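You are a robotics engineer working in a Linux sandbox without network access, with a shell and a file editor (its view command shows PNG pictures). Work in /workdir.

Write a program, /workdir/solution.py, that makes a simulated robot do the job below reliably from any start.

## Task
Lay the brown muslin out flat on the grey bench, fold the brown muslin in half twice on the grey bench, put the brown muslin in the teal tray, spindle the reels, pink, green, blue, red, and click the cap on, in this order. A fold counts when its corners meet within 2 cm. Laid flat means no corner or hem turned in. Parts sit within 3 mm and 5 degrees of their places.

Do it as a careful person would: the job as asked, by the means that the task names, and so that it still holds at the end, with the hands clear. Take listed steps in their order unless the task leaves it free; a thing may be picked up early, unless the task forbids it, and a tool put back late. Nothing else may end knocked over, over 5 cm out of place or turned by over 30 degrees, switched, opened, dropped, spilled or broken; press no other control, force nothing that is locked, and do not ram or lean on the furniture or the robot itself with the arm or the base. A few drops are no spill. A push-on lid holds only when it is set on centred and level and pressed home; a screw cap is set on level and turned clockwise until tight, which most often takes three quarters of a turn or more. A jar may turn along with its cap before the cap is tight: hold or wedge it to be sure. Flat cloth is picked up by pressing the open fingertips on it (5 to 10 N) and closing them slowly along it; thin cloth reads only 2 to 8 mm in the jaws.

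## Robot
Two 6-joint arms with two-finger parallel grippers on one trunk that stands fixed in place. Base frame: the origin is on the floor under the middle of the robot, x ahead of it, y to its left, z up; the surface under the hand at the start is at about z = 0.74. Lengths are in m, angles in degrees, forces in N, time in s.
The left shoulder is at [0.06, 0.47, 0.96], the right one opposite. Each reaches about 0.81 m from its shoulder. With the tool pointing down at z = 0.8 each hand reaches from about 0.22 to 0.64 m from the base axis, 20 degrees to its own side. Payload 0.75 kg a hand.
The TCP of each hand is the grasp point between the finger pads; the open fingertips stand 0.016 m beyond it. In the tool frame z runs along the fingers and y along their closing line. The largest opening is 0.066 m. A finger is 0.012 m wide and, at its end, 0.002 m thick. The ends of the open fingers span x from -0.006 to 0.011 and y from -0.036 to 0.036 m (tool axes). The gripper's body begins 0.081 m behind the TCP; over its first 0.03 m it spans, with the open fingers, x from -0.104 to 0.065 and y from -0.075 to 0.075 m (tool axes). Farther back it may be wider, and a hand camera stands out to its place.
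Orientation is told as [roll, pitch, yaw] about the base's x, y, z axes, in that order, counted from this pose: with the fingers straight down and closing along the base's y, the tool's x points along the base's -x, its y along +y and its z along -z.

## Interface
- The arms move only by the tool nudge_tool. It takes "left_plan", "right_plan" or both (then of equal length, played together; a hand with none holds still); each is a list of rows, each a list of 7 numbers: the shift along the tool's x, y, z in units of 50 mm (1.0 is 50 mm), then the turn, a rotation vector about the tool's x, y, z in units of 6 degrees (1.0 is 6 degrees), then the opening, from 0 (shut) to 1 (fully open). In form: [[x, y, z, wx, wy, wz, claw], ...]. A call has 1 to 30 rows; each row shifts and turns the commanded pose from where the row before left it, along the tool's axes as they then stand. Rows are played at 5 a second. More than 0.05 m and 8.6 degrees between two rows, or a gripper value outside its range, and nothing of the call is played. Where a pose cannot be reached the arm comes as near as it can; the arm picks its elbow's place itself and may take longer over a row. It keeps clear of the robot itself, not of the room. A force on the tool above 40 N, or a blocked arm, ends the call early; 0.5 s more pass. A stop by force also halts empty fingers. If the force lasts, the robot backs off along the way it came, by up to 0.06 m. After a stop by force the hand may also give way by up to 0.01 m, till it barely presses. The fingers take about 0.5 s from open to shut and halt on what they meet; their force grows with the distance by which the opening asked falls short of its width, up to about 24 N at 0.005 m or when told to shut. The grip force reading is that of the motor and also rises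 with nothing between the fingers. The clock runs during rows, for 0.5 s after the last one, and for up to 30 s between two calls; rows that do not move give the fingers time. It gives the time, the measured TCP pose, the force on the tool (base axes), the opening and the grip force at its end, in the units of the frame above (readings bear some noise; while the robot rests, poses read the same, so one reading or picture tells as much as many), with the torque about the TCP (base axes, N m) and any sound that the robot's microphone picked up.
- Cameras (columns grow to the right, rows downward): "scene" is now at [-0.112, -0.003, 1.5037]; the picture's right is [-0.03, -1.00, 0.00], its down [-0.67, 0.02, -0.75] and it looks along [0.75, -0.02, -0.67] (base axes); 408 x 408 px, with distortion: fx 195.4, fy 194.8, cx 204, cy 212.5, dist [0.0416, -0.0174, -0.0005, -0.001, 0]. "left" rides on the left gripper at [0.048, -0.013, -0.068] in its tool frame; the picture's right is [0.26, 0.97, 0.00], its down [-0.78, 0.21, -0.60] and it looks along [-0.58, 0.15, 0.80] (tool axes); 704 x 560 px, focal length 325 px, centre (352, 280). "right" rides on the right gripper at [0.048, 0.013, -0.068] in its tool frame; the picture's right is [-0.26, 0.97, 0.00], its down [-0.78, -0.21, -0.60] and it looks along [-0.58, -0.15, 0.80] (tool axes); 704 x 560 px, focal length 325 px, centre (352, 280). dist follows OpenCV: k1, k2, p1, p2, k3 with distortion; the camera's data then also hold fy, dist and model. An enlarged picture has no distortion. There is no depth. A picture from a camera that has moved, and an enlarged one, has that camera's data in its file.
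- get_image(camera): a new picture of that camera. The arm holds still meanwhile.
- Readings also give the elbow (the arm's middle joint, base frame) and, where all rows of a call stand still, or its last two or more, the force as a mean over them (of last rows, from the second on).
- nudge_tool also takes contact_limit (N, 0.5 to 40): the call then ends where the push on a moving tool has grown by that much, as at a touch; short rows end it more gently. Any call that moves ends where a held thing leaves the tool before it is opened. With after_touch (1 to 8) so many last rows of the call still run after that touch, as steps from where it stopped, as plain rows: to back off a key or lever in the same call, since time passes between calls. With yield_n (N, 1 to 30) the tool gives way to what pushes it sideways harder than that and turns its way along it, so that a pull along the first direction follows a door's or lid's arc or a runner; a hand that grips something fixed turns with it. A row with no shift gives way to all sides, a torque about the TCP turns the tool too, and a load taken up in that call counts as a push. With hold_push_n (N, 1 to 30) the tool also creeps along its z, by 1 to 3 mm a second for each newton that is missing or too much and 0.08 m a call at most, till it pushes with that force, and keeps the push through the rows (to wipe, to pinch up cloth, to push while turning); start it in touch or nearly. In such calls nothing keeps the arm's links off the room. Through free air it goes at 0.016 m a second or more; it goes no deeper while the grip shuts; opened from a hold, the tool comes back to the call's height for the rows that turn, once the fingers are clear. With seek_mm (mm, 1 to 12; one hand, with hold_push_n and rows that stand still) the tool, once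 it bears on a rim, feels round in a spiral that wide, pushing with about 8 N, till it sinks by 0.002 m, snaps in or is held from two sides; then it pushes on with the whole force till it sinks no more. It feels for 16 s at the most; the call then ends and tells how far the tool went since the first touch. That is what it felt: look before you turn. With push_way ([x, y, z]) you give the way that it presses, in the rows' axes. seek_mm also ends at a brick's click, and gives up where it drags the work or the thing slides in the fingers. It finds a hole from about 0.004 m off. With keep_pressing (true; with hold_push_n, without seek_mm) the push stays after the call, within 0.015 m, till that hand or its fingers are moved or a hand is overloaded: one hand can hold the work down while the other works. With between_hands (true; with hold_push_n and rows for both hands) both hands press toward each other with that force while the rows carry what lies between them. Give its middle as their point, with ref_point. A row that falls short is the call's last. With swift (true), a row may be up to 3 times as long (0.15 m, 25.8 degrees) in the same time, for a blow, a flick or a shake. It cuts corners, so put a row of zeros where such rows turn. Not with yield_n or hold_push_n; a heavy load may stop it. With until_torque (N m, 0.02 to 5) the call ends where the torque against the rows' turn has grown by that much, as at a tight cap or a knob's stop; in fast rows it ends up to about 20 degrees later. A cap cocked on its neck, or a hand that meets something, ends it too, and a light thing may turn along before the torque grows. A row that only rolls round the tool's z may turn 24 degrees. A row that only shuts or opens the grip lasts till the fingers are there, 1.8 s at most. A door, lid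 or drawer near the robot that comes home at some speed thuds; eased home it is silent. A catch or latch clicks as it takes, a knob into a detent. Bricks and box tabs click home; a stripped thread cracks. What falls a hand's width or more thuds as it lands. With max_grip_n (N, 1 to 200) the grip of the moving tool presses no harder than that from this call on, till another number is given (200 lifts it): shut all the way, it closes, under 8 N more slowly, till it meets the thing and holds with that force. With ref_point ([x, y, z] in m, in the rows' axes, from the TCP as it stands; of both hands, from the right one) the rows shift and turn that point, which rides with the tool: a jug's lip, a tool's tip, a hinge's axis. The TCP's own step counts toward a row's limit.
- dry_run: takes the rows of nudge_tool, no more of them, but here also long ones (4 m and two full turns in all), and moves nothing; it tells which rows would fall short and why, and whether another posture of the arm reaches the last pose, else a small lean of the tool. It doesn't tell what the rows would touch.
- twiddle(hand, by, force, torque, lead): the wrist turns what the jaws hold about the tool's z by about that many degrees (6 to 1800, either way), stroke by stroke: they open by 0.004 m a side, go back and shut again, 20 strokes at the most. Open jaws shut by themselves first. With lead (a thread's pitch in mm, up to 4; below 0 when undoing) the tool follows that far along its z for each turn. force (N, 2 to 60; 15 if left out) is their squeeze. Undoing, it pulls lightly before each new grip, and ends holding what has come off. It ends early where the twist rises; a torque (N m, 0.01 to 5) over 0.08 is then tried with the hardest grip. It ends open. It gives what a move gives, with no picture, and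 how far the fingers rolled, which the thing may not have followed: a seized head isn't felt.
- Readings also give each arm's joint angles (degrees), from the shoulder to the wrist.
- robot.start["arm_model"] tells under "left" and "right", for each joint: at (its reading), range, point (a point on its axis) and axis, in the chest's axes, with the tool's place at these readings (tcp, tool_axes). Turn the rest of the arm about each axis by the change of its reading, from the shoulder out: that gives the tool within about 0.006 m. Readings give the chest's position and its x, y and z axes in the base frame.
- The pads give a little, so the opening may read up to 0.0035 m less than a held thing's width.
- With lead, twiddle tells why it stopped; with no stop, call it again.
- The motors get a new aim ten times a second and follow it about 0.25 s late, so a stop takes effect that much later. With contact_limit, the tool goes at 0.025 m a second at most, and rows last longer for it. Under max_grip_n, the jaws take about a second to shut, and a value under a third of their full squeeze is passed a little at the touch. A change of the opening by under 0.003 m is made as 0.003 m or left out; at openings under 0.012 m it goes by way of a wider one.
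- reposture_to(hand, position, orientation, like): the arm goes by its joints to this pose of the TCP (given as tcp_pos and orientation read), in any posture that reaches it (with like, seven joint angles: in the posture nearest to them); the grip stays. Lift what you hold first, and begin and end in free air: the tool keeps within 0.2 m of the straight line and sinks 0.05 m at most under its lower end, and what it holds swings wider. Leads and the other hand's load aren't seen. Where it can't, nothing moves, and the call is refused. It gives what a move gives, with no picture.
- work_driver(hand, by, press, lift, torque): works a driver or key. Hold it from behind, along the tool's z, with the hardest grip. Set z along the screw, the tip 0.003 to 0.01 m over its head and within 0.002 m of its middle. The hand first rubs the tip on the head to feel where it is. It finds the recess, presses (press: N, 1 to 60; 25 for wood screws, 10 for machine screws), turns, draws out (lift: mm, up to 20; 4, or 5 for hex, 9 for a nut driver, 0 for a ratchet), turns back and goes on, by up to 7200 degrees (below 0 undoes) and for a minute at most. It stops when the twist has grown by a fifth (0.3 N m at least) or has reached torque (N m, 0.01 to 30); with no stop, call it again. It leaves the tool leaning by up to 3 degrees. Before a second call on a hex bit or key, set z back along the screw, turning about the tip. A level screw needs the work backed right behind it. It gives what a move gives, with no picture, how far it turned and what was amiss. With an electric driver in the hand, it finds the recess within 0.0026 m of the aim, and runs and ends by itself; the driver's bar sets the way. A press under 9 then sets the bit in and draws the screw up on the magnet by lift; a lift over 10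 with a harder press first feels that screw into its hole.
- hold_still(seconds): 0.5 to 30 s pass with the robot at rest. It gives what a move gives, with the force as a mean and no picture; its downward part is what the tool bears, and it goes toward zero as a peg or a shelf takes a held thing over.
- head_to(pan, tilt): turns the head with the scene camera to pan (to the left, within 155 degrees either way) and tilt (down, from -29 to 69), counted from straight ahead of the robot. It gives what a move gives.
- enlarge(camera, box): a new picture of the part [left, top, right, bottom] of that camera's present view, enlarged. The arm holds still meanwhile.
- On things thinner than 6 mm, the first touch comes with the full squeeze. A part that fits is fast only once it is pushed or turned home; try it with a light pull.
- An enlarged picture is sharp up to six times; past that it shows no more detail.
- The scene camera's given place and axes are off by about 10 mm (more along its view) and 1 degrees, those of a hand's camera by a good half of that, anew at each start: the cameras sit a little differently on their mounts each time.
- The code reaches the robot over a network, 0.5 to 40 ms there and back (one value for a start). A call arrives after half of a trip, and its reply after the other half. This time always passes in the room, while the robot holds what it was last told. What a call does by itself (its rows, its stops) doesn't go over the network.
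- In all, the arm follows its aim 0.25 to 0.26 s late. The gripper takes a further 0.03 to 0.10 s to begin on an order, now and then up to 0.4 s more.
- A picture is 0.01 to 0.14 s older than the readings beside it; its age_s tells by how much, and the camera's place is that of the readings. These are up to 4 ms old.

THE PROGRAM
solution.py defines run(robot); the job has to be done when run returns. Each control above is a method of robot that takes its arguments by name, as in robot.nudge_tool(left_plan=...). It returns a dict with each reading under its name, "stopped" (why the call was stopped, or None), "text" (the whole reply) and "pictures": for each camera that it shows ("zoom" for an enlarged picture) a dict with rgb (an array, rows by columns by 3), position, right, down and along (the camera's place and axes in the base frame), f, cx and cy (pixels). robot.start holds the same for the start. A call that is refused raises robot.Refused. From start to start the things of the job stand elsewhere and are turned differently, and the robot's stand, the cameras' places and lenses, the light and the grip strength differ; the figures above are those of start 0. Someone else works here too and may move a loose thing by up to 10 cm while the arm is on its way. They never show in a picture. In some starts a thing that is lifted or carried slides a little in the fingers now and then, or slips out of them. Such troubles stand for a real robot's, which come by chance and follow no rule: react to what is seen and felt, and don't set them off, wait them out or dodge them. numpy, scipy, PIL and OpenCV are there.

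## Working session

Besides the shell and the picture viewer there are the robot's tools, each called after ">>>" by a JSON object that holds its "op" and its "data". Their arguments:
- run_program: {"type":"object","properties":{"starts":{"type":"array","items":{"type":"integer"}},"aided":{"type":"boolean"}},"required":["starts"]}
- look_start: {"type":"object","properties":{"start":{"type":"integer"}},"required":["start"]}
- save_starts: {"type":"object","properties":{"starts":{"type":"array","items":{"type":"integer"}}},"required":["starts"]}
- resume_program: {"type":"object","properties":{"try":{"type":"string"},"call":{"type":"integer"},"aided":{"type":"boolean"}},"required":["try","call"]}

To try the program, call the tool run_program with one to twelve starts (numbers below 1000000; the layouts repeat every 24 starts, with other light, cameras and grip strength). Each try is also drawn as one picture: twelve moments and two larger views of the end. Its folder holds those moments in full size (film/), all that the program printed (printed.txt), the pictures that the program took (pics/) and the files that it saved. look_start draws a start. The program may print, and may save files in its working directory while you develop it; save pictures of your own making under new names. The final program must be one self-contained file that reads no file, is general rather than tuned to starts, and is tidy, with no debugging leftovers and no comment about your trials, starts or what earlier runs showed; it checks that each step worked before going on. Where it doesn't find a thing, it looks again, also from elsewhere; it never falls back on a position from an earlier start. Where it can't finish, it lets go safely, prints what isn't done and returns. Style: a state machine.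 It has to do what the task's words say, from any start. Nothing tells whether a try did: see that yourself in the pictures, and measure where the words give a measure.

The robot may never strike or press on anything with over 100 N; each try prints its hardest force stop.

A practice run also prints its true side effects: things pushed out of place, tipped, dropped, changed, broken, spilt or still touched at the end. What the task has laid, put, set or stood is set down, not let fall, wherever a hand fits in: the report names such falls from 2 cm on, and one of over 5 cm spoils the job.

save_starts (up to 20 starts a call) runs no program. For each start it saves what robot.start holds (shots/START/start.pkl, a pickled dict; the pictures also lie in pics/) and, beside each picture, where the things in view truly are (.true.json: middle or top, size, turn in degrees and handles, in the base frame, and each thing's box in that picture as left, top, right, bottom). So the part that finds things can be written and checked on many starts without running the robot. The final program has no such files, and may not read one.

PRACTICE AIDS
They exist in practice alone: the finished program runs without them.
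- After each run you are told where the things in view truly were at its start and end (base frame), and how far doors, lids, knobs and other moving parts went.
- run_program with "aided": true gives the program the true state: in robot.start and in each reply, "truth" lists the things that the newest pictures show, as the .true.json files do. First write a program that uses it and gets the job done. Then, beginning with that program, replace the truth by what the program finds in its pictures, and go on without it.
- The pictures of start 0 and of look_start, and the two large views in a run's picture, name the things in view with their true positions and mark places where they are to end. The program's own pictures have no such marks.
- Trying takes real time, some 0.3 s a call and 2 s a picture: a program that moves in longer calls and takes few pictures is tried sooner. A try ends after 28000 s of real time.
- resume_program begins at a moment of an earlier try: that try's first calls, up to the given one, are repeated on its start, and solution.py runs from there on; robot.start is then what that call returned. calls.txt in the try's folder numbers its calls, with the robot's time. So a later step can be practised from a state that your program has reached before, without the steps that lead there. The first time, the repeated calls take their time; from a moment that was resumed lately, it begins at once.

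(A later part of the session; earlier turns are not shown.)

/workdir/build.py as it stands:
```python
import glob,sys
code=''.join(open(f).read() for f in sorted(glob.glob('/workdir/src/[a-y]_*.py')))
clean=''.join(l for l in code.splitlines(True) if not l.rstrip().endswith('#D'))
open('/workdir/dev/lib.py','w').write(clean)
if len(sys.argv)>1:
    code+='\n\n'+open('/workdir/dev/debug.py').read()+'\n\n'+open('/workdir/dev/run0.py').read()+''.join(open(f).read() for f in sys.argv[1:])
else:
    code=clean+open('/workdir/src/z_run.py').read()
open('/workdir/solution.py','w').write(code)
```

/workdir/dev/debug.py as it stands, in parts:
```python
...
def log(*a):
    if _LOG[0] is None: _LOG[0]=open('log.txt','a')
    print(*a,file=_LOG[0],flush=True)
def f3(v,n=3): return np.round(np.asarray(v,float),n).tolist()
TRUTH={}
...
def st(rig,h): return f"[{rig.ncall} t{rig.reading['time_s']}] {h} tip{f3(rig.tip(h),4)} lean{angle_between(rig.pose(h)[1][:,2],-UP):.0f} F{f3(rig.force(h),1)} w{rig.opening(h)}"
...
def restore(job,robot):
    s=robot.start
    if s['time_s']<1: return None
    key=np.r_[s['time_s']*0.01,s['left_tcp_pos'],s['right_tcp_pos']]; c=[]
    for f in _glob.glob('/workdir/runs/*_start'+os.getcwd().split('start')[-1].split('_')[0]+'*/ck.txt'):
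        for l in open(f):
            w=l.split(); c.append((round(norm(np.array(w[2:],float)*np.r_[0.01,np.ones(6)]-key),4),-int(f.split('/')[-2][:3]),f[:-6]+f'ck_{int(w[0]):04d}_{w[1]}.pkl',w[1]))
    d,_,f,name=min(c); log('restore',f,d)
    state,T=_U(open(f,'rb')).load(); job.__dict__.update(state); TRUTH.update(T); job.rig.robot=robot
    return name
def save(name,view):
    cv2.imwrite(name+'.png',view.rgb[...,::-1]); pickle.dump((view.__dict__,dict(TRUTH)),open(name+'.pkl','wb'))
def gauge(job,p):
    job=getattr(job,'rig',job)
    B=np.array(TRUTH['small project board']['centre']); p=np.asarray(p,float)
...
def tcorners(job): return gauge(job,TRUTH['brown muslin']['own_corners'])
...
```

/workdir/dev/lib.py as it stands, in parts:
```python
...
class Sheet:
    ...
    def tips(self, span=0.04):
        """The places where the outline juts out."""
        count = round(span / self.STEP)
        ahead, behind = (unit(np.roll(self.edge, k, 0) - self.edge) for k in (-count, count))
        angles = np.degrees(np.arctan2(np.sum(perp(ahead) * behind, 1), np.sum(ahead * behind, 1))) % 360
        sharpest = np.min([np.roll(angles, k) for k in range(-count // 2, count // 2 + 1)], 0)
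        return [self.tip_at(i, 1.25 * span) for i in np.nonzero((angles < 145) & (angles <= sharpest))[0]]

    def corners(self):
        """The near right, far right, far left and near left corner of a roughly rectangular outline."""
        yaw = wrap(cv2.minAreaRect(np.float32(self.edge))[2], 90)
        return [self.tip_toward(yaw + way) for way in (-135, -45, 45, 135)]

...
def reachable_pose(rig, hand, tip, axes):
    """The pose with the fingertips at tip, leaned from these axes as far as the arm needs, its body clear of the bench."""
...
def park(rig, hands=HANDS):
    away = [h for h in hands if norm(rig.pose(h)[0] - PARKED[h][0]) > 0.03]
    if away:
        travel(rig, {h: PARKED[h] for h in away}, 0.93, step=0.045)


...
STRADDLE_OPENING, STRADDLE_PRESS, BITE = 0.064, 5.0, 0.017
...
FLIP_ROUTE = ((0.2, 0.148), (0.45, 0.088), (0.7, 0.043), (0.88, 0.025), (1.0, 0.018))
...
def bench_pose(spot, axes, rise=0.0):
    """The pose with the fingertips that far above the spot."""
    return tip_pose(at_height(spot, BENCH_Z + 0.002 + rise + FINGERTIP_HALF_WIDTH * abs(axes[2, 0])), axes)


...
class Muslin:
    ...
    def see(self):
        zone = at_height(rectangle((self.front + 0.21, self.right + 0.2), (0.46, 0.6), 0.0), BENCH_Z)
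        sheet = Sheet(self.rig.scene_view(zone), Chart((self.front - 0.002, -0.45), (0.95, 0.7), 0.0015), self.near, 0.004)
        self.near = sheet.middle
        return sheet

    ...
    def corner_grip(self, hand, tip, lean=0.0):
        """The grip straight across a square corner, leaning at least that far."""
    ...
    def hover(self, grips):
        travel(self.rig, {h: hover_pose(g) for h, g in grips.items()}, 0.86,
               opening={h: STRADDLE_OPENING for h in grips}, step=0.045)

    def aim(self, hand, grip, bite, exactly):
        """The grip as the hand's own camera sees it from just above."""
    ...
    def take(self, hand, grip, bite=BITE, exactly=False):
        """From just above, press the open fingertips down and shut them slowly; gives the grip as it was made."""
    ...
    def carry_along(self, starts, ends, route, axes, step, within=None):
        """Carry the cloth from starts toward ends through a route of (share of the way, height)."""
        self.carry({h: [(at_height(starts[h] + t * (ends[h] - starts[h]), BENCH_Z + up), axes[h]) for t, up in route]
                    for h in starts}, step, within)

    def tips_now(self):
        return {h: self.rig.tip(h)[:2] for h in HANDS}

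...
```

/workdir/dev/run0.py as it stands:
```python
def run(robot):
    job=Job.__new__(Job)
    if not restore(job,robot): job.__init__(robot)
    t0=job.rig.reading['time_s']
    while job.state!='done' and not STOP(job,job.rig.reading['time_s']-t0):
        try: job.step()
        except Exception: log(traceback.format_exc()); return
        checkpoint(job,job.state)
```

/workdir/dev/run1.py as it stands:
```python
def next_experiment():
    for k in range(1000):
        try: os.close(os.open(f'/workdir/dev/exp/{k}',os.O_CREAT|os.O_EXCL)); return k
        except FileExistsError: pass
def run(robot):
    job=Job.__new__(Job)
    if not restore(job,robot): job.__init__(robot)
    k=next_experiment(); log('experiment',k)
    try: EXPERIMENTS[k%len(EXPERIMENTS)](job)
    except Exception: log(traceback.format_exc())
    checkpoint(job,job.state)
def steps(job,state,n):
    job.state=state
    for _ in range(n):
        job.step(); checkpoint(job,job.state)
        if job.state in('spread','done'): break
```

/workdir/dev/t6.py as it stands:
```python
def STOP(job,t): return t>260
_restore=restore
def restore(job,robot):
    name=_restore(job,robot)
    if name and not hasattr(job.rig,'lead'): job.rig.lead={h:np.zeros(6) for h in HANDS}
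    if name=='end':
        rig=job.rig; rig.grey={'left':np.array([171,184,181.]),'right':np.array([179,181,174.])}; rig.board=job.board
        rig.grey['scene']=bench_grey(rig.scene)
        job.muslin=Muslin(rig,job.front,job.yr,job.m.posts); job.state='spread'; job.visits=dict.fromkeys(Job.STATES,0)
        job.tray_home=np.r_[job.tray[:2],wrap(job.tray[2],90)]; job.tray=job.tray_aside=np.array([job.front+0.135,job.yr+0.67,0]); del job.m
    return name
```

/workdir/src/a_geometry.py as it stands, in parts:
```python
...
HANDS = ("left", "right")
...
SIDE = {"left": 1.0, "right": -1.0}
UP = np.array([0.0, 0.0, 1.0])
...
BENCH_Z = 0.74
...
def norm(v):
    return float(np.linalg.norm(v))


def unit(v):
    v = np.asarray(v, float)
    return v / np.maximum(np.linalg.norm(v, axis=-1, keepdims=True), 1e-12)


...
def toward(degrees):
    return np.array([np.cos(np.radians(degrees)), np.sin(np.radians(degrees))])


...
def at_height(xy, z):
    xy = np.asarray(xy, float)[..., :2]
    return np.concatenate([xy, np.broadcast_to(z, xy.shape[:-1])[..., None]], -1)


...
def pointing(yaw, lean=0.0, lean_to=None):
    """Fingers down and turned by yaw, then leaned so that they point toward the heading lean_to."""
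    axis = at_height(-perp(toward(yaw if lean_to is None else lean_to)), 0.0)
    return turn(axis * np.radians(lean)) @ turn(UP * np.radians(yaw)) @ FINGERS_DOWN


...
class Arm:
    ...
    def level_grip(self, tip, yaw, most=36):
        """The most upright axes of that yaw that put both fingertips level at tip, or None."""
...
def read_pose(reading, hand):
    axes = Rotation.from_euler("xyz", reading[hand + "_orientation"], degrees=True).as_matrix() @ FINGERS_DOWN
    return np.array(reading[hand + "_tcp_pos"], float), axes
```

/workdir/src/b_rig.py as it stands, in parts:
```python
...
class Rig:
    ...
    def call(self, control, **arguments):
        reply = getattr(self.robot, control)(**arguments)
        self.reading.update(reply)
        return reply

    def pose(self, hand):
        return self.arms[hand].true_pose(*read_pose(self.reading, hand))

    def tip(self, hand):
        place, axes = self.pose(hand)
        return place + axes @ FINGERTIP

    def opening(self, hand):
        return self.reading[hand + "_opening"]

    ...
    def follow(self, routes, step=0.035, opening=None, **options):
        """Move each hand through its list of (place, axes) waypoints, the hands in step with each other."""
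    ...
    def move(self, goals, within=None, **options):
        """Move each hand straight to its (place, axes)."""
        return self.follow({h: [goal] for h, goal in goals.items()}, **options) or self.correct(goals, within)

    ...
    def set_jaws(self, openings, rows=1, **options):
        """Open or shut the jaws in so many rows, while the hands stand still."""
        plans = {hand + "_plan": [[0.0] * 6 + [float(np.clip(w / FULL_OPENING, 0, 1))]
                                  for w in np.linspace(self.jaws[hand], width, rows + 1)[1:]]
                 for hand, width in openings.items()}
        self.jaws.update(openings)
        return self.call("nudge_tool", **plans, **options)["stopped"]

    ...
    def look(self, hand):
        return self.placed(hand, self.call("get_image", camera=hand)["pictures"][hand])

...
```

```bash
cd /workdir && ./show
```

```text
runs/066_start14/
13:20:52
restore /workdir/runs/015_start14/ck_0136_end.pkl 0.0002
experiment 0
     true [[0.302, -0.092, 0.741], [0.651, -0.092, 0.741], [0.637, 0.265, 0.741], [0.292, 0.254, 0.752]] open 0.96 top 0.752
  pressed True [0.305, 0.239] yaw -45 [143 t230.1] left tip[0.3043, 0.2396, 0.7429] lean0 F[1.2, -1.1, 7.8] w0.0539
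  shut [145 t234.1] left tip[0.3035, 0.2408, 0.7605] lean0 F[-0.6, 0.9, -2.2] w0.0012
  pressed True [0.306, -0.076] yaw 46 [154 t240.7] right tip[0.3049, -0.0764, 0.7429] lean0 F[1.5, 2.2, 6.6] w0.0536
  shut [156 t249.7] right tip[0.3041, -0.0757, 0.7598] lean0 F[0.1, -0.2, -2.5] w0.0018
     true [[0.259, -0.007, 0.941], [0.476, -0.016, 0.742], [0.477, 0.337, 0.741], [0.264, 0.327, 0.956]] open 0.57 top 0.96
  lower [0.473, 0.331] [0.474, -0.023]
     true [[0.406, -0.013, 0.756], [0.476, -0.017, 0.741], [0.476, 0.337, 0.741], [0.412, 0.319, 0.771]] open 0.5 top 0.775
     true [[0.451, -0.012, 0.766], [0.476, -0.017, 0.742], [0.476, 0.337, 0.741], [0.471, 0.327, 0.754]]
  pat [169 t264.1] left tip[0.4482, 0.3001, 0.7444] lean0 F[-0.4, 1.6, 12.0] w0.0 [169 t264.1] right tip[0.4487, 0.0066, 0.7447] lean8 F[1.6, 0.9, 14.5] w0.0
  pat [173 t268.6] left tip[0.4564, 0.3102, 0.7445] lean0 F[-1.4, 0.8, 13.7] w0.0 [173 t268.6] right tip[0.4565, -0.0024, 0.7443] lean9 F[1.8, 2.3, 15.7] w0.0
  pat [177 t273.2] left tip[0.4671, 0.3183, 0.7444] lean0 F[-1.1, 0.9, 15.1] w0.0 [177 t273.2] right tip[0.4647, -0.0109, 0.7436] lean8 F[-1.3, -1.8, 11.4] w0.0
== checkpoint 182 fold_twice 278.7
     true [[0.467, -0.005, 0.746], [0.476, -0.017, 0.742], [0.477, 0.336, 0.741], [0.473, 0.326, 0.75]] open 0.52 top 0.76
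  pressed True [0.461, -0.002] yaw -46 [191 t287.6] left tip[0.4597, -0.0019, 0.7427] lean9 F[1.3, -0.6, 6.8] w0.064
  shut [193 t293.9] left tip[0.4608, -0.0014, 0.7623] lean9 F[1.8, -1.4, -1.7] w0.0015
  pressed True [0.324, -0.004] yaw 49 [199 t298.3] right tip[0.3243, -0.0025, 0.7462] lean30 F[3.0, 4.9, 8.1] w0.0638
  shut [201 t308.8] right tip[0.3255, -0.0042, 0.7662] lean30 F[1.7, 3.3, -3.4] w0.0083
     true [[0.505, 0.023, 1.131], [0.525, 0.008, 1.114], [0.532, 0.025, 0.781], [0.486, 0.071, 0.782]] open 0.07 top 1.135
     true [[0.435, 0.254, 0.945], [0.445, 0.248, 0.917], [0.532, 0.069, 0.741], [0.484, 0.112, 0.742]] open 0.3 top 0.945
  lower [0.37, 0.016, 82.831, 0.005, 0.007] [0.527, 0.074, 119.396, 0.002, 0.002] 0.167 110.30599641407274
     true [[0.503, 0.021, 1.12], [0.526, 0.005, 1.106], [0.553, -0.047, 0.778], [0.479, 0.022, 0.782]] open 0.11 top 1.127
     true [[0.437, 0.252, 0.945], [0.447, 0.246, 0.916], [0.539, 0.07, 0.741], [0.493, 0.106, 0.742]] open 0.31 top 0.945
  lower [0.382, 0.006, 67.855, 0.005, 0.013] [0.535, 0.072, 115.012, 0.004, 0.001] 0.167 113.28338335391838
     true [[0.504, 0.021, 1.119], [0.526, 0.005, 1.105], [0.533, -0.031, 0.773], [0.469, 0.014, 0.79]] open 0.09 top 1.131
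     true [[0.436, 0.253, 0.946], [0.447, 0.248, 0.918], [0.54, 0.083, 0.742], [0.494, 0.113, 0.742]] open 0.3 top 0.946
  lower [0.379, 0.021, 88.042, 0.005, 0.005] [0.538, 0.084, 95.21, 0.001, 0.001] 0.172 111.69938298121488
  back [0.537, 0.082] [232 t341.9] left tip[0.5024, 0.1347, 0.8249] lean0 F[-6.0, 4.7, -0.4] w0.0016 [232 t341.9] right tip[0.3751, 0.0869, 0.8271] lean31 F[1.1, 0.0, 2.3] w0.0084
     true [[0.497, 0.136, 0.85], [0.508, 0.132, 0.822], [0.54, 0.083, 0.743], [0.494, 0.113, 0.741]] open 0.27 top 0.85
  back [0.537, 0.082] [234 t343.9] left tip[0.5265, 0.087, 0.7578] lean3 F[-0.7, 0.1, 1.1] w0.0016 [234 t343.9] right tip[0.3968, 0.0396, 0.7604] lean31 F[0.1, 0.4, 1.0] w0.0084
     true [[0.52, 0.089, 0.782], [0.532, 0.084, 0.755], [0.541, 0.081, 0.742], [0.495, 0.112, 0.74]] open 0.25 top 0.785
     true [[0.539, 0.093, 0.765], [0.536, 0.076, 0.741], [0.541, 0.082, 0.742], [0.495, 0.112, 0.741]]
  pat [242 t359.1] left tip[0.5047, 0.0968, 0.7446] lean2 F[1.7, -1.7, 13.4] w0.0
  pat [246 t363.7] left tip[0.5189, 0.09, 0.7445] lean2 F[-0.8, 2.1, 17.7] w0.0
   REACH left -1.9 [0.53, 0.085, 0.792]
   REACH left -2.2 [0.53, 0.085, 0.769]
   REACH left -4.2 [0.526, 0.089, 0.747]
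  pat [250 t367.9] left tip[0.5275, 0.0896, 0.745] lean2 F[-5.9, 5.3, 2.0] w0.0
   REACH left -3.3 [0.53, 0.086, 0.758]
   REACH left -8.9 [0.54, 0.081, 0.837]
   REACH left -1.6 [0.542, 0.083, 0.878]
== checkpoint 254 stow 373.7
     true [[0.548, 0.089, 0.749], [0.539, 0.063, 0.744], [0.543, 0.079, 0.741], [0.497, 0.111, 0.741]] open 0.26 top 0.779
   REACH left -1.9 [0.536, 0.092, 0.749]
  pressed True [0.538, 0.09] yaw 6 [264 t383.5] left tip[0.5355, 0.0903, 0.744] lean6 F[-2.0, 3.0, 7.5] w0.0639
   STOP 265 stopped in row 9 (left hand): the held thing left the tool; the commanded pose is now the measured one
   REACH left -1.1 [0.539, 0.092, 0.759]
  shut [267 t394.6] left tip[0.5409, 0.0903, 0.7513] lean7 F[2.9, -1.0, -2.1] w0.0012
in tray [[0.493, 0.496, 0.753], [0.395, 0.534, 0.757], [0.432, 0.506, 0.751], [0.402, 0.602, 0.76]]
== checkpoint 278 move_tray_back 413.8
== checkpoint 278 move_tray_back 413.8
```

View /workdir/view/a.png

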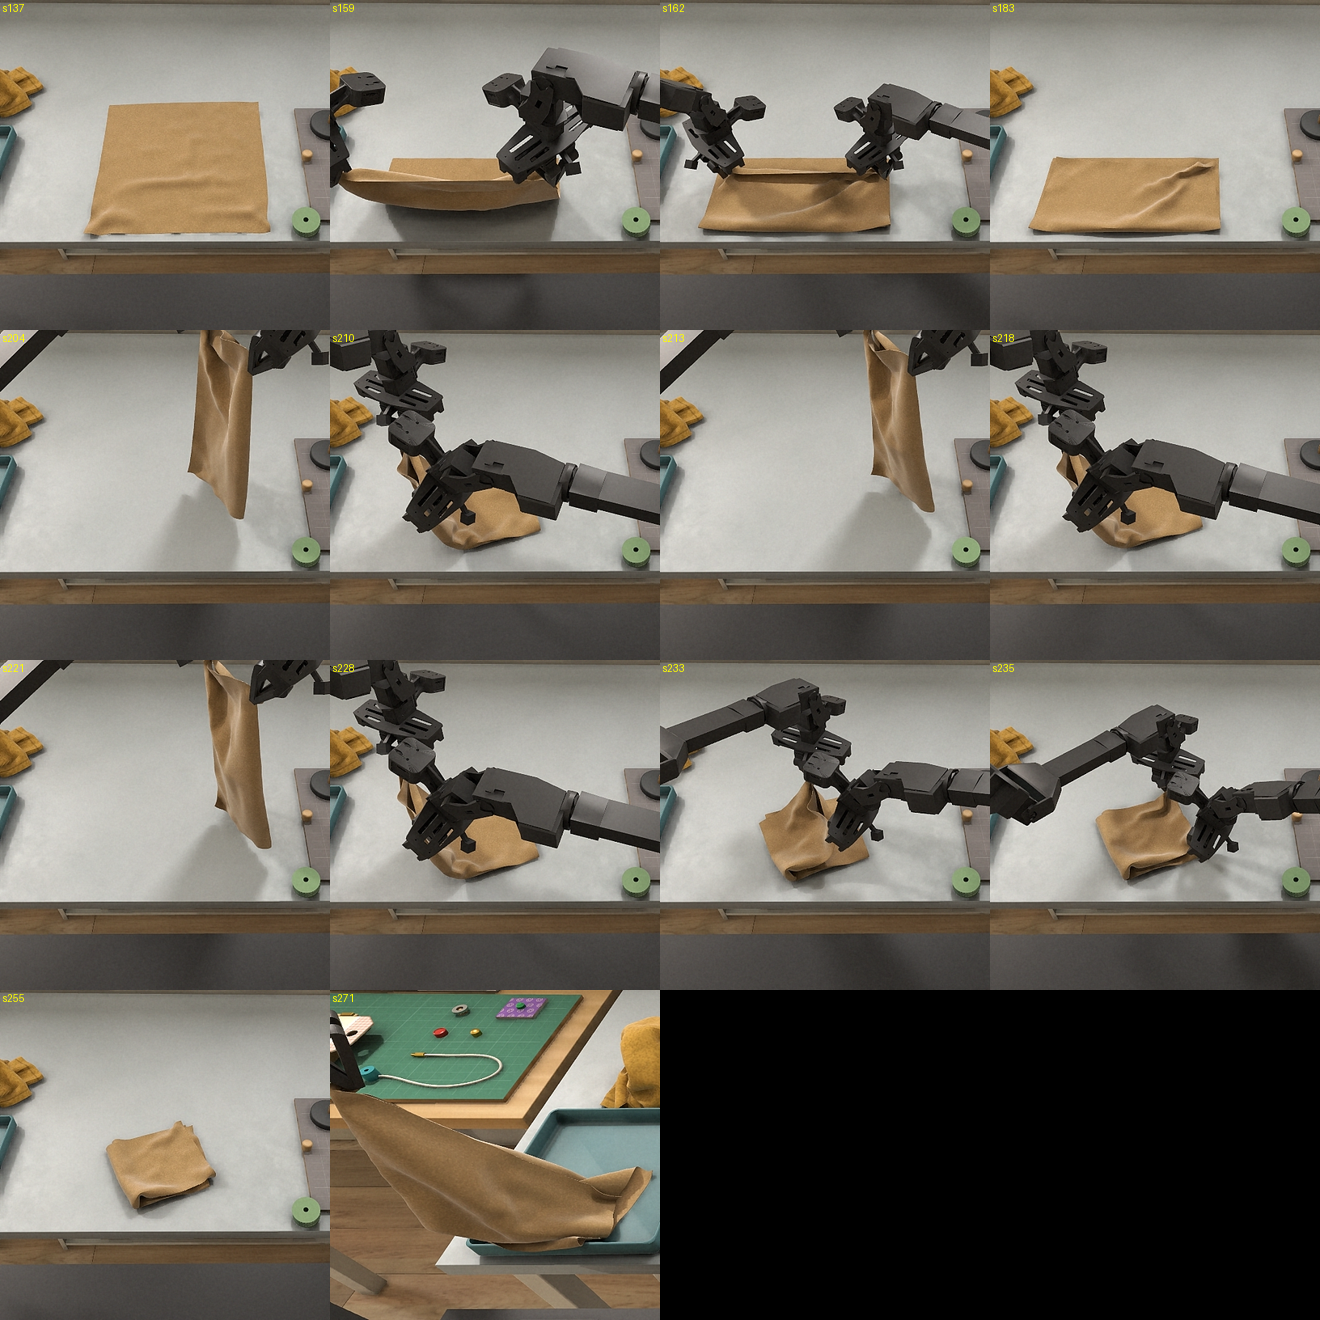

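```bash
cd /workdir && cat /tmp/fk.py dev/fake.py; grep -l "fold_twice" dev/t*.py; ./m 4 330 runs/066_start14/[ov]1[678]*.png runs/066_start14/h18*.png runs/066_start14/g19*.png runs/066_start14/h19*.png runs/066_start14/g20*.png
```

```text
import sys; sys.path.insert(0,'/workdir/dev')
from fake import *
for front,right in ((0.28,-0.1),(0.23,-0.05)):
    rig=Rig(Fake(14)); rig.move(PARKED); rig.robot.trace=[]
    m=Muslin(rig,front,right,[]); x,y=m.place; m.aim=lambda h,g,b,e:g; m.see_close=lambda h,s:m.see()
    def go(name,fn,*sheets):
        q=list(sheets); m.see=lambda:q.pop(0) if len(q)>1 else q[0]
        try: fn()
        except Trouble as e: print('TROUBLE',name,e); m.put_down(); park(rig)
        report(name,rig)
    y1=0.16-0.176
    go('fold1',lambda:m.fold_once(rect(x,x+0.352,y,y+0.352,front)),rect(0.3,0.475,y1,y1+0.352,front))
    sq=fakesheet(rectangle(DRAPE_FROM+0.15*toward(108),(0.176,0.174),108),front)
    go('fold2',lambda:m.fold_twice(rect(0.303,0.477,y1,y1+0.352,front)),sq)
    go('stow',lambda:m.lay_in_tray(sq,np.array([front+0.135,right+0.67,0])),sq)
import sys; sys.path.insert(0,'/workdir/dev')
from sheet import *
import lib
class Fake:
    def __init__(s,n):
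        s.start=pickle.load(open(f'/workdir/shots/{n}/start.pkl','rb')); s.pose={h:read_pose(s.start,h) for h in HANDS}; s.w={h:0.066 for h in HANDS}; s.t=0; s.trace=[]; s.thick=0.002
    def nudge_tool(s,left_plan=None,right_plan=None,**k):
        plans={h:p for h,p in (('left',left_plan),('right',right_plan)) if p}
        for i in range(len(next(iter(plans.values())))):
            for h,p in plans.items():
                r=np.array(p[i]); a,R=s.pose[h]
                assert norm(r[:3])<=1.0 and norm(r[3:6])*6<=8.6,(h,r)
                s.pose[h]=(a+R@r[:3]*0.05,R@turn(np.radians(r[3:6]*6))); s.w[h]=max(r[6]*0.066,s.thick)
            s.t+=0.2; s.trace.append(dict(s.pose))
        s.t+=0.5; out={'stopped':None,'time_s':s.t}
        for h in HANDS:
            out[h+'_tcp_pos']=s.pose[h][0]; out[h+'_orientation']=Rotation.from_matrix(s.pose[h][1]@FINGERS_DOWN.T).as_euler('xyz',degrees=True); out[h+'_opening']=s.w[h]
        return out
def slim(h):
    q=np.r_[hand_points(h,0.03)]; q=q[~(((q[:,0]<-0.045)|(q[:,0]>0.04))&(np.abs(q[:,1])>0.036))]; q[np.abs(q[:,1])>0.07,1]*=1.2; return q
def report(name,rig):
    f=rig.robot; tr=f.trace; f.trace=[]
    sp={h:min((rig.arms[h].joints(*p[h])[2],i) for i,p in enumerate(tr)) for h in HANDS}
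    def gap(p):
        a,b=[p[h][0]+slim(h)@p[h][1].T for h in HANDS]; return np.linalg.norm(a[:,None]-b[None],axis=-1).min()
    g=min((gap(p),i) for i,p in enumerate(tr))
    print(name,'t',round(f.t),'rows',len(tr),'spare',{h:(round(float(v[0]),1),np.round(tr[v[1]][h][0],2).tolist()) for h,v in sp.items()},'maxlean',[round(max(lean_of(p[h][1]) for p in tr)) for h in HANDS],'gap',round(g[0],3),g[1]); f.t=0
def fakesheet(corners,front):
    class V: grey=np.array([180,180,180.]); 
    ch=Chart((front-0.002,-0.45),(0.95,0.7),0.0015); im=np.full(ch.shape+(3,),180,np.uint8)
    cv2.fillPoly(im,[np.round(ch.to_cells(np.array(corners))).astype(np.int32)],(170,130,80)); V.rgb=im; ch.draw=lambda v,i,z:i
    return Sheet(V,ch,np.array([0.45,0.1]),0.004)
def rect(x0,x1,y0,y1,front): return fakesheet([(x0,y0),(x1,y0),(x1,y1),(x0,y1)],front)
if __name__=='__main__':
  for front,right in ((0.28,-0.1),(0.23,-0.05)):
    rig=Rig(Fake(14)); rig.move(PARKED); rig.robot.trace=[]
    m=Muslin(rig,front,right,[]); m.aim=lambda h,g,b,e:g; x,y=m.place
    def go(name,fn,*sheets):
        q=list(sheets); m.see=lambda:q.pop(0) if len(q)>1 else q[0]
        try: fn()
        except Trouble as e: print('TROUBLE',name,e); m.put_down(); park(rig)
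        report(name,rig)
    heap=fakesheet([(0.47,0.0),(0.53,-0.1),(0.6,0.0),(0.53,0.1)],front)
    go('crossR',lambda:m.open_crosswise(m.lift_by_a_corner(fakesheet([(0.47,-0.05),(0.45,-0.14),(0.55,-0.07),(0.6,0.0),(0.53,0.02)],front))),fakesheet([(front+0.2,right),(front+0.22,0.1),(front+0.08,0.2),(front+0.07,0.05)],front))
    go('crossL',lambda:m.open_crosswise(m.lift_by_a_corner(fakesheet([(0.47,0.15),(0.53,0.1),(0.6,0.15),(0.53,0.25)],front))),fakesheet([(front+0.2,0.3),(front+0.22,0.1),(front+0.1,right+0.07),(front+0.07,0.15)],front))
    tri=fakesheet([(front+0.045,right+0.235),(front+0.3,right+0.01),(front+0.3,right+0.45),(front+0.26,right+0.485)],front)
    go('rough',lambda:m.open_further(tri),tri)
    flat=rect(x,x+0.352,y-0.02,y+0.332,front)
    go('fine',lambda:m.open_further(flat),rect(x,x+0.352,y,y+0.352,front))
    for dy in (0,-0.03,0.03):
        y=m.place[1]+dy
        go('fold1',lambda:m.fold_once(rect(x,x+0.352,y,y+0.352,front)),rect(x,front+0.2,y,y+0.352,front))
        go('fold2',lambda:m.fold_twice(rect(front+0.035,front+0.205,y,y+0.352,front)),rect(front+0.035,front+0.205,m.place[1],m.place[1]+0.195,front))
    y=m.place[1]
    go('stow',lambda:m.lay_in_tray(rect(front+0.035,front+0.205,y+0.025,y+0.195,front),np.array([front+0.135,right+0.67,0])),flat)
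dev/t16.py
```

View /workdir/view/a.png

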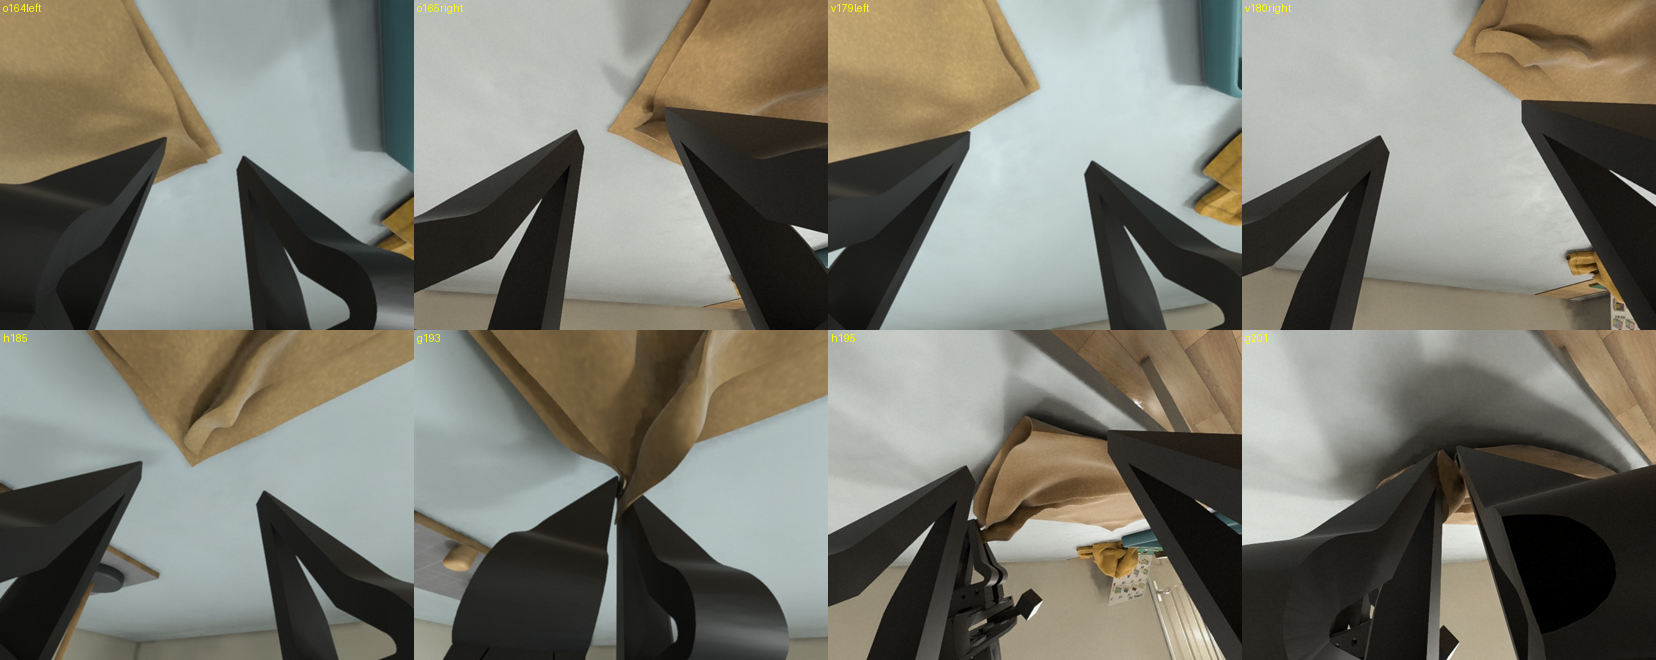

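```bash
cd /workdir && cat dev/t16.py | cut -c1-200; cat > dev/t23.py <<'E'
exec(open('/workdir/dev/t6.py').read()); exec(open('/workdir/dev/run1.py').read())
def flip2(job,y0=-0.03,spring=0.059,bite=0.022,height=0.2,wide=0.0):
    self=job.muslin; rig=job.rig; sheet=self.see()
    near_right, far_right, far_left, near_left = sheet.corners()
    grips = {"left": self.corner_grip("left", far_right), "right": self.corner_grip("right", near_right, lean=30)}
    self.hover(grips)
    grips = {h: self.take(h, grip, bite, exactly=True) for h, grip in grips.items()}
    span = norm(grips["left"].spot - grips["right"].spot)+wide; width=norm(far_right.corner-near_right.corner)
    log('span',span,'width',width)
    axes={'left':pointing(-45),'right':pointing(45,31)}
    lifted={'left':np.array([0.455,y0]),'right':np.array([0.455-span,y0])}
    self.carry_along(self.tips_now(), lifted, ((0.5, 0.08), (1.0, height)), axes, 0.025, 0.005)
    lower=self.see(); save(f'k{rig.ncall}',rig.look('right'))
    c=tcorners(rig); corner=c[np.argsort(c[:,2])[:2]].mean(0)[:2]
    for t in lower.tips(): log('   tip',f3(t.corner),round(t.angle))
    way=toward(90); across=toward(0)
    goal=corner-spring*way-0.013*across
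    goals={'left':goal,'right':goal-span*across}
    self.carry_along(self.tips_now(), goals, FLIP_ROUTE, axes, 0.018, 0.003)
    log(st(rig,'left'),st(rig,'right')); self.see()
    rig.set_jaws({h: 0.04 for h in HANDS}, rows=2); log('     true', f3(tcorners(rig)))
    self.see()
    rig.follow({h: [reachable_pose(rig, h, rig.tip(h) + 0.05 * UP, rig.pose(h)[1])] for h in HANDS}, step=0.02)
    park(rig); self.see(); job.state='stow'
EXPERIMENTS=[flip2,lambda job:steps(job,'stow',1)]
E
rm -f dev/exp/*; python build.py dev/t23.py; cat runs/052_start14/ck.txt
```

```text
exec(open('/workdir/dev/t9.py').read())
def f1(job): job.muslin.fold_once(job.muslin.see()); job.muslin.see(); checkpoint(job,'fold')
def f2(job): job.muslin.fold_twice(job.muslin.see()); job.muslin.see(); checkpoint(job,'twice')
EXPERIMENTS=[f2]
243 twice 347.0 0.312 0.5002 1.0417 0.358 -0.4183 1.0203
253 spread 361.4 0.3089 0.4964 1.0371 0.3579 -0.419 1.0217
```

>>> {"op": "resume_program", "data": {"try": "066_start14", "call": 182, "aided": true}}

```text
start 14: the program ran to its end; ended at 331 s after 36 calls; force stops 0; side effects: ck tray was pushed out of place; picture: runs/067_start14/film.png
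truly, at the start (base frame, m): brown muslin middle [0.536, 0.073, 0.763], its own corners [[0.502, 0.062, 0.741], [0.557, -0.037, 0.756], [0.5, 0.121, 0.789], [0.489, 0.205, 0.746]], 18% lying open; grey bench top [0.68, 0.035, 0.74], turned -90.0 degrees; tray top [0.434, 0.324, 0.745], turned -90.0 degrees; pink lace reel middle [0.422, -0.282, 0.76], turned -176.0 degrees; green lace reel middle [0.311, -0.159, 0.756], turned -144.0 degrees; blue lace reel middle [0.392, -0.385, 0.756], turned -86.0 degrees; red lace reel middle [0.314, -0.298, 0.758], turned -81.0 degrees; wooden end cap middle [0.47, -0.183, 0.757], turned -60.0 degrees; small project board middle [0.47, -0.27, 0.744], turned -90.0 degrees; reel spindle middle [0.56, -0.245, 0.805], turned -90.0 degrees; teal tray middle [0.434, 0.324, 0.755], turned -90.0 degrees
truly, at the end (base frame, m): brown muslin middle [0.384, 0.092, 0.746], its own corners [[0.426, 0.177, 0.782], [0.459, 0.137, 0.773], [0.463, 0.184, 0.741], [0.462, 0.174, 0.747]], 25% lying open; grey bench top [0.68, 0.035, 0.74], turned -90.0 degrees; tray top [0.418, 0.573, 0.745], turned -89.0 degrees; pink lace reel middle [0.422, -0.282, 0.76], turned -176.0 degrees; green lace reel middle [0.311, -0.159, 0.756], turned -144.0 degrees; blue lace reel middle [0.392, -0.385, 0.756], turned -86.0 degrees; red lace reel middle [0.314, -0.298, 0.758], turned -81.0 degrees; wooden end cap middle [0.47, -0.183, 0.757], turned -60.0 degrees; teal tray middle [0.418, 0.573, 0.755], turned -89.0 degrees; small project board middle [0.47, -0.27, 0.744], turned -90.0 degrees; reel spindle middle [0.56, -0.245, 0.805], turned -90.0 degrees; yellow t-shirt middle [0.643, 0.549, 0.772], its own corners (two of the hem, then the upper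 outer ends) [[0.564, 0.545, 0.741], [0.636, 0.553, 0.741], [0.692, 0.451, 0.741], [0.588, 0.626, 0.741]], the middle of its top edge [0.727, 0.527, 0.745], 20% lying open
```

```bash
cd /workdir && ./show
```

```text
runs/067_start14/
13:26:54
restore /workdir/runs/066_start14/ck_0182_fold_twice.pkl 0.0003
experiment 0
     true [[0.467, -0.005, 0.746], [0.476, -0.017, 0.742], [0.477, 0.336, 0.741], [0.473, 0.326, 0.75]] open 0.52 top 0.76
  pressed True [0.459, -0.0] yaw -46 [192 t289.0] left tip[0.4601, 0.0016, 0.7423] lean9 F[-1.6, 1.5, 5.9] w0.064
   STOP 193 stopped in row 6 (left hand): the held thing left the tool; the commanded pose is now the measured one
  shut [195 t299.9] left tip[0.4558, -0.0041, 0.7547] lean10 F[0.1, -0.4, -2.7] w0.0015
  pressed True [0.315, -0.009] yaw 48 [201 t304.3] right tip[0.3142, -0.0108, 0.7461] lean30 F[3.1, 3.7, 5.7] w0.0639
  shut [203 t314.8] right tip[0.313, -0.0098, 0.7661] lean30 F[1.5, 3.1, -4.0] w0.002
span 0.14432561350226564 width 0.1707181519531812
     true [[0.447, -0.02, 0.964], [0.456, -0.032, 0.939], [0.465, 0.181, 0.741], [0.462, 0.171, 0.749]] open 0.31 top 0.964
   tip [0.581, -0.075] 123
   tip [0.669, -0.009] 70
   tip [0.464, 0.183] 86
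   tip [0.292, 0.178] 98
   tip [0.292, 0.066] 132
[212 t324.0] left tip[0.4489, 0.1191, 0.7576] lean0 F[-4.6, 3.3, 0.7] w0.0015 [212 t324.0] right tip[0.3067, 0.117, 0.7567] lean31 F[1.7, 6.4, -2.4] w0.002
     true [[0.429, 0.169, 0.789], [0.452, 0.116, 0.754], [0.464, 0.185, 0.741], [0.463, 0.175, 0.747]] open 0.25 top 0.79
     true [[0.428, 0.179, 0.782], [0.461, 0.136, 0.771], [0.464, 0.185, 0.741], [0.463, 0.175, 0.747]]
     true [[0.428, 0.179, 0.782], [0.461, 0.136, 0.771], [0.464, 0.185, 0.741], [0.463, 0.175, 0.747]] open 0.25 top 0.785
     true [[0.427, 0.178, 0.782], [0.46, 0.138, 0.773], [0.464, 0.185, 0.741], [0.463, 0.175, 0.747]] open 0.25 top 0.785
== checkpoint 218 stow 330.5
```

View /workdir/view/a.png

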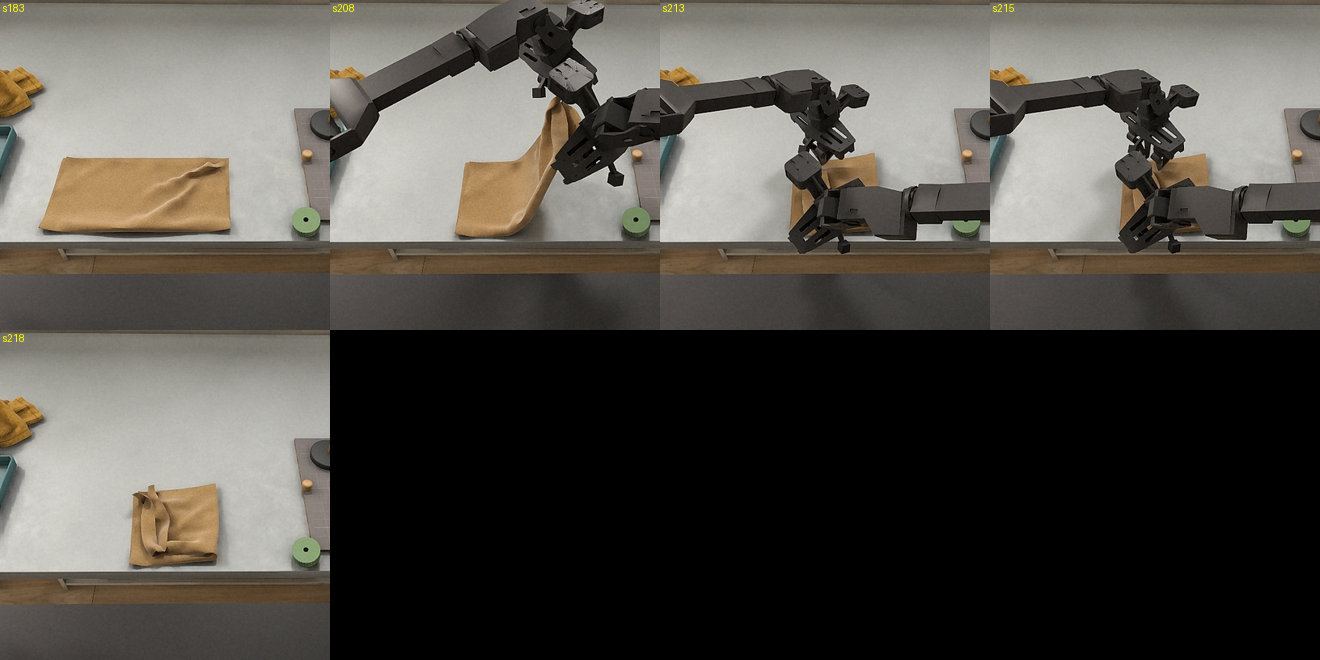

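```bash
cd /workdir && sed -n 155,166p runs/066_start14/calls.txt; python - <<'E'
p='dev/debug.py'; s=open(p).read()
s=s.replace("job.rig.robot=robot\n    return name","""job.rig.robot=robot
    if d>0.003:
        rig=job.rig; rig.reading.update({k:v for k,v in s.items() if k!='pictures'})
        for h in HANDS: rig.aim[h]=read_pose(s,h); rig.jaws[h]=rig.opening(h) if rig.opening(h)>0.012 else 0.0
        rig.lead={h:np.zeros(6) for h in HANDS}; rig.ncall=500
    return name""")
s+='''
def peek(rig,tag,pairs=((0,1),(3,2))):
    rig.call('get_image',camera='scene'); c=tcorners(rig)
    log('  ',tag,*[f3((c[a]-c[b])*1000,0) for a,b in pairs],'low',*[f3(c[b][:2]) for a,b in pairs],'top',TRUTH['brown muslin']['top_z'])
'''
open(p,'w').write(s)
E
cat > dev/t24.py <<'E'
exec(open('/workdir/dev/t6.py').read()); exec(open('/workdir/dev/run1.py').read())
def iron(job,gap=0.006,opening=0.012,side=0.0,spread=0,pats=(),yaw=45):
    self=job.muslin; rig=job.rig; log(gap,opening,side,spread,pats,yaw)
    C={'left':np.array([0.474,0.334]),'right':np.array([0.474,-0.02])}; way,across=toward(0),toward(90)
    axes={h:rig.arms[h].level_grip(at_height(C[h],BENCH_Z),-SIDE[h]*45) for h in HANDS}
    out={h:unit(way+SIDE[h]*across) for h in HANDS}
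    rig.set_jaws({h:opening for h in HANDS},rows=2); peek(rig,'open')
    here=self.tips_now()
    end={h:C[h]+0.008*way-SIDE[h]*(0.008-side)*across for h in HANDS}
    rig.follow({h:[bench_pose(here[h]+t*(end[h]-here[h]),axes[h],up) for t,up in ((0.25,gap),(1,gap),(1.15,0.03))] for h in HANDS},0.01)
    peek(rig,'swept')
    def look(n):
        rig.move({h: bench_pose(C[h] - 0.02 * out[h], axes[h], 0.07) for h in HANDS}, opening={h: STRADDLE_OPENING for h in HANDS})
        [save(f'v{n}{h}', rig.look(h)) for h in HANDS]
    look(0)
    for back in spread or ():
        poses={h:[bench_pose(C[h]-back*out[h],axes[h],r) for r in (0.035,0.012,0.002)] for h in HANDS}
        rig.follow({h: p[:1] for h, p in poses.items()}, opening={h: 0.016 for h in poses})
        rig.follow({h: p[1:] for h, p in poses.items()}, step=0.01)
        log(*[st(rig,h) for h in HANDS])
        rig.set_jaws({h:min(0.05,2*back+0.005) for h in HANDS},rows=4)
        rig.follow({h: p[:1] for h, p in poses.items()}, step=0.02); peek(rig,f'spread{back}')
    if spread: look(1)
EXPERIMENTS=[lambda j:iron(j,spread=(0.05,0.033,0.018)),lambda j:iron(j,opening=0.025,gap=0.005,side=0.008,spread=(0.04,0.02))]
E
rm -f dev/exp/*; python build.py dev/t24.py
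```

```text
155 248.6 s nudge_tool
156 249.7 s nudge_tool
157 249.7 s get_image
158 252.4 s nudge_tool
159 252.4 s enlarge
160 256.1 s nudge_tool
161 256.8 s nudge_tool
162 256.9 s enlarge
163 258.1 s nudge_tool
164 260.0 s nudge_tool
165 260.0 s get_image
166 260.1 s get_image
```

>>> {"op": "resume_program", "data": {"try": "066_start14", "call": 162, "aided": true}}

```text
start 14: the program ran to its end; ended at 281 s after 25 calls; force stops 0; side effects: ck tray was pushed out of place; picture: runs/068_start14/film.png
truly, at the start (base frame, m): brown muslin middle [0.536, 0.073, 0.763], its own corners [[0.502, 0.062, 0.741], [0.557, -0.037, 0.756], [0.5, 0.121, 0.789], [0.489, 0.205, 0.746]], 18% lying open; grey bench top [0.68, 0.035, 0.74], turned -90.0 degrees; tray top [0.434, 0.324, 0.745], turned -90.0 degrees; pink lace reel middle [0.422, -0.282, 0.76], turned -176.0 degrees; green lace reel middle [0.311, -0.159, 0.756], turned -144.0 degrees; blue lace reel middle [0.392, -0.385, 0.756], turned -86.0 degrees; red lace reel middle [0.314, -0.298, 0.758], turned -81.0 degrees; wooden end cap middle [0.47, -0.183, 0.757], turned -60.0 degrees; small project board middle [0.47, -0.27, 0.744], turned -90.0 degrees; reel spindle middle [0.56, -0.245, 0.805], turned -90.0 degrees; teal tray middle [0.434, 0.324, 0.755], turned -90.0 degrees
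truly, at the end (base frame, m): brown muslin middle [0.45, 0.157, 0.742], its own corners [[0.537, -0.013, 0.76], [0.541, -0.015, 0.742], [0.528, 0.34, 0.741], [0.529, 0.335, 0.752]], 49% lying open; grey bench top [0.68, 0.035, 0.74], turned -90.0 degrees; tray top [0.418, 0.573, 0.745], turned -89.0 degrees; pink lace reel middle [0.422, -0.282, 0.76], turned -176.0 degrees; green lace reel middle [0.311, -0.159, 0.756], turned -144.0 degrees; blue lace reel middle [0.392, -0.385, 0.756], turned -86.0 degrees; red lace reel middle [0.314, -0.298, 0.758], turned -81.0 degrees; wooden end cap middle [0.47, -0.183, 0.757], turned -60.0 degrees; reel spindle middle [0.56, -0.245, 0.805], turned -90.0 degrees; teal tray middle [0.418, 0.573, 0.755], turned -89.0 degrees; small project board middle [0.47, -0.27, 0.744], turned -90.0 degrees; yellow t-shirt middle [0.643, 0.549, 0.772], its own corners (two of the hem, then the upper outer ends) [[0.564, 0.545, 0.741], [0.636, 0.553, 0.741], [0.692, 0.451, 0.741], [0.588, 0.626, 0.741]], the middle of its top edge [0.727, 0.527, 0.745], 20% lying open
```

>>> {"op": "resume_program", "data": {"try": "066_start14", "call": 162, "aided": true}}

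```text
start 14: the program ran to its end; ended at 289 s after 20 calls; force stops 0; side effects: ck tray was pushed out of place; picture: runs/069_start14/film.png
truly, at the start (base frame, m): brown muslin middle [0.536, 0.073, 0.763], its own corners [[0.502, 0.062, 0.741], [0.557, -0.037, 0.756], [0.5, 0.121, 0.789], [0.489, 0.205, 0.746]], 18% lying open; grey bench top [0.68, 0.035, 0.74], turned -90.0 degrees; tray top [0.434, 0.324, 0.745], turned -90.0 degrees; pink lace reel middle [0.422, -0.282, 0.76], turned -176.0 degrees; green lace reel middle [0.311, -0.159, 0.756], turned -144.0 degrees; blue lace reel middle [0.392, -0.385, 0.756], turned -86.0 degrees; red lace reel middle [0.314, -0.298, 0.758], turned -81.0 degrees; wooden end cap middle [0.47, -0.183, 0.757], turned -60.0 degrees; small project board middle [0.47, -0.27, 0.744], turned -90.0 degrees; reel spindle middle [0.56, -0.245, 0.805], turned -90.0 degrees; teal tray middle [0.434, 0.324, 0.755], turned -90.0 degrees
truly, at the end (base frame, m): brown muslin middle [0.446, 0.167, 0.742], its own corners [[0.526, -0.007, 0.76], [0.529, -0.008, 0.742], [0.533, 0.347, 0.741], [0.532, 0.342, 0.751]], 49% lying open; grey bench top [0.68, 0.035, 0.74], turned -90.0 degrees; tray top [0.418, 0.573, 0.745], turned -89.0 degrees; pink lace reel middle [0.422, -0.282, 0.76], turned -176.0 degrees; green lace reel middle [0.311, -0.159, 0.756], turned -144.0 degrees; blue lace reel middle [0.392, -0.385, 0.756], turned -86.0 degrees; red lace reel middle [0.314, -0.298, 0.758], turned -81.0 degrees; wooden end cap middle [0.47, -0.183, 0.757], turned -60.0 degrees; reel spindle middle [0.56, -0.245, 0.805], turned -90.0 degrees; teal tray middle [0.418, 0.573, 0.755], turned -89.0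 degrees; small project board middle [0.47, -0.27, 0.744], turned -90.0 degrees; yellow t-shirt middle [0.643, 0.549, 0.772], its own corners (two of the hem, then the upper outer ends) [[0.564, 0.545, 0.741], [0.636, 0.553, 0.741], [0.692, 0.451, 0.741], [0.588, 0.626, 0.741]], the middle of its top edge [0.727, 0.527, 0.745], 20% lying open
```

```bash
cd /workdir && cat > shown <<'E'
#!/bin/bash
# usage: ./shown n pattern -> logs of the last n runs and one montage
cd /workdir; ds=$(ls -d runs/*/ | tail -$1); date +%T; fs=""
for d in $ds; do echo $d; grep -v '^s[0-9]\|^restore\|^== \|^experiment' $d/log.txt | cut -c1-${W:-210}; fs="$fs $(ls -tr $d/$2.png)"; done; ./m ${C:-4} ${H:-300} $fs
E
chmod +x shown; ./shown 2 'v*'
```

```text
13:33:53
runs/068_start14/
0.006 0.012 0.0 (0.05, 0.033, 0.018) () 45
   open [-60.0, 8.0, 24.0] [-8.0, -11.0, 15.0] low [0.476, -0.017] [0.476, 0.337] top 0.768
   swept [-24.0, 7.0, 27.0] [-3.0, -11.0, 12.0] low [0.535, -0.015] [0.514, 0.342] top 0.768
[509 t265.4] left tip[0.4359, 0.2992, 0.7442] lean0 F[-1.7, 0.6, 7.6] w0.0162 [509 t265.4] right tip[0.4405, 0.0183, 0.7444] lean10 F[-0.1, 0.9, 8.2] w0.0157
   spread0.05 [-13.0, 4.0, 25.0] [-2.0, -8.0, 11.0] low [0.537, -0.015] [0.522, 0.34] top 0.767
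[514 t271.4] left tip[0.4524, 0.3098, 0.7457] lean0 F[-2.7, 1.2, 1.4] w0.0159 [514 t271.4] right tip[0.4506, 0.002, 0.7448] lean9 F[-1.4, -1.6, 4.2] w0.0159
   spread0.033 [-4.0, 2.0, 19.0] [1.0, -5.0, 11.0] low [0.546, -0.015] [0.526, 0.34] top 0.761
[519 t277.0] left tip[0.4627, 0.3207, 0.7453] lean0 F[-3.7, 1.0, 1.4] w0.0159 [519 t277.0] right tip[0.461, -0.0076, 0.7448] lean9 F[-2.1, -0.2, 3.4] w0.0155
   spread0.018 [-4.0, 2.0, 18.0] [1.0, -5.0, 11.0] low [0.542, -0.014] [0.529, 0.341] top 0.76
runs/069_start14/
0.005 0.025 0.008 (0.04, 0.02) () 45
   open [-53.0, 7.0, 30.0] [-6.0, -11.0, 15.0] low [0.476, -0.017] [0.476, 0.337] top 0.771
   swept [-5.0, 3.0, 21.0] [1.0, -5.0, 9.0] low [0.535, -0.013] [0.516, 0.341] top 0.763
[509 t265.4] left tip[0.4431, 0.3056, 0.7445] lean0 F[-0.2, 0.2, 4.5] w0.0159 [509 t265.4] right tip[0.4457, 0.0077, 0.7445] lean8 F[-4.6, -5.1, 3.9] w0.0157
   spread0.04 [-5.0, 2.0, 20.0] [0.0, -4.0, 9.0] low [0.538, -0.01] [0.527, 0.343] top 0.762
[514 t275.0] left tip[0.4611, 0.3199, 0.746] lean0 F[1.2, -0.4, 1.4] w0.0163 [514 t275.0] right tip[0.4608, -0.0048, 0.7457] lean9 F[-3.1, -3.3, 1.7] w0.0156
   spread0.02 [-3.0, 1.0, 18.0] [-1.0, -5.0, 10.0] low [0.53, -0.007] [0.534, 0.348] top 0.76
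```

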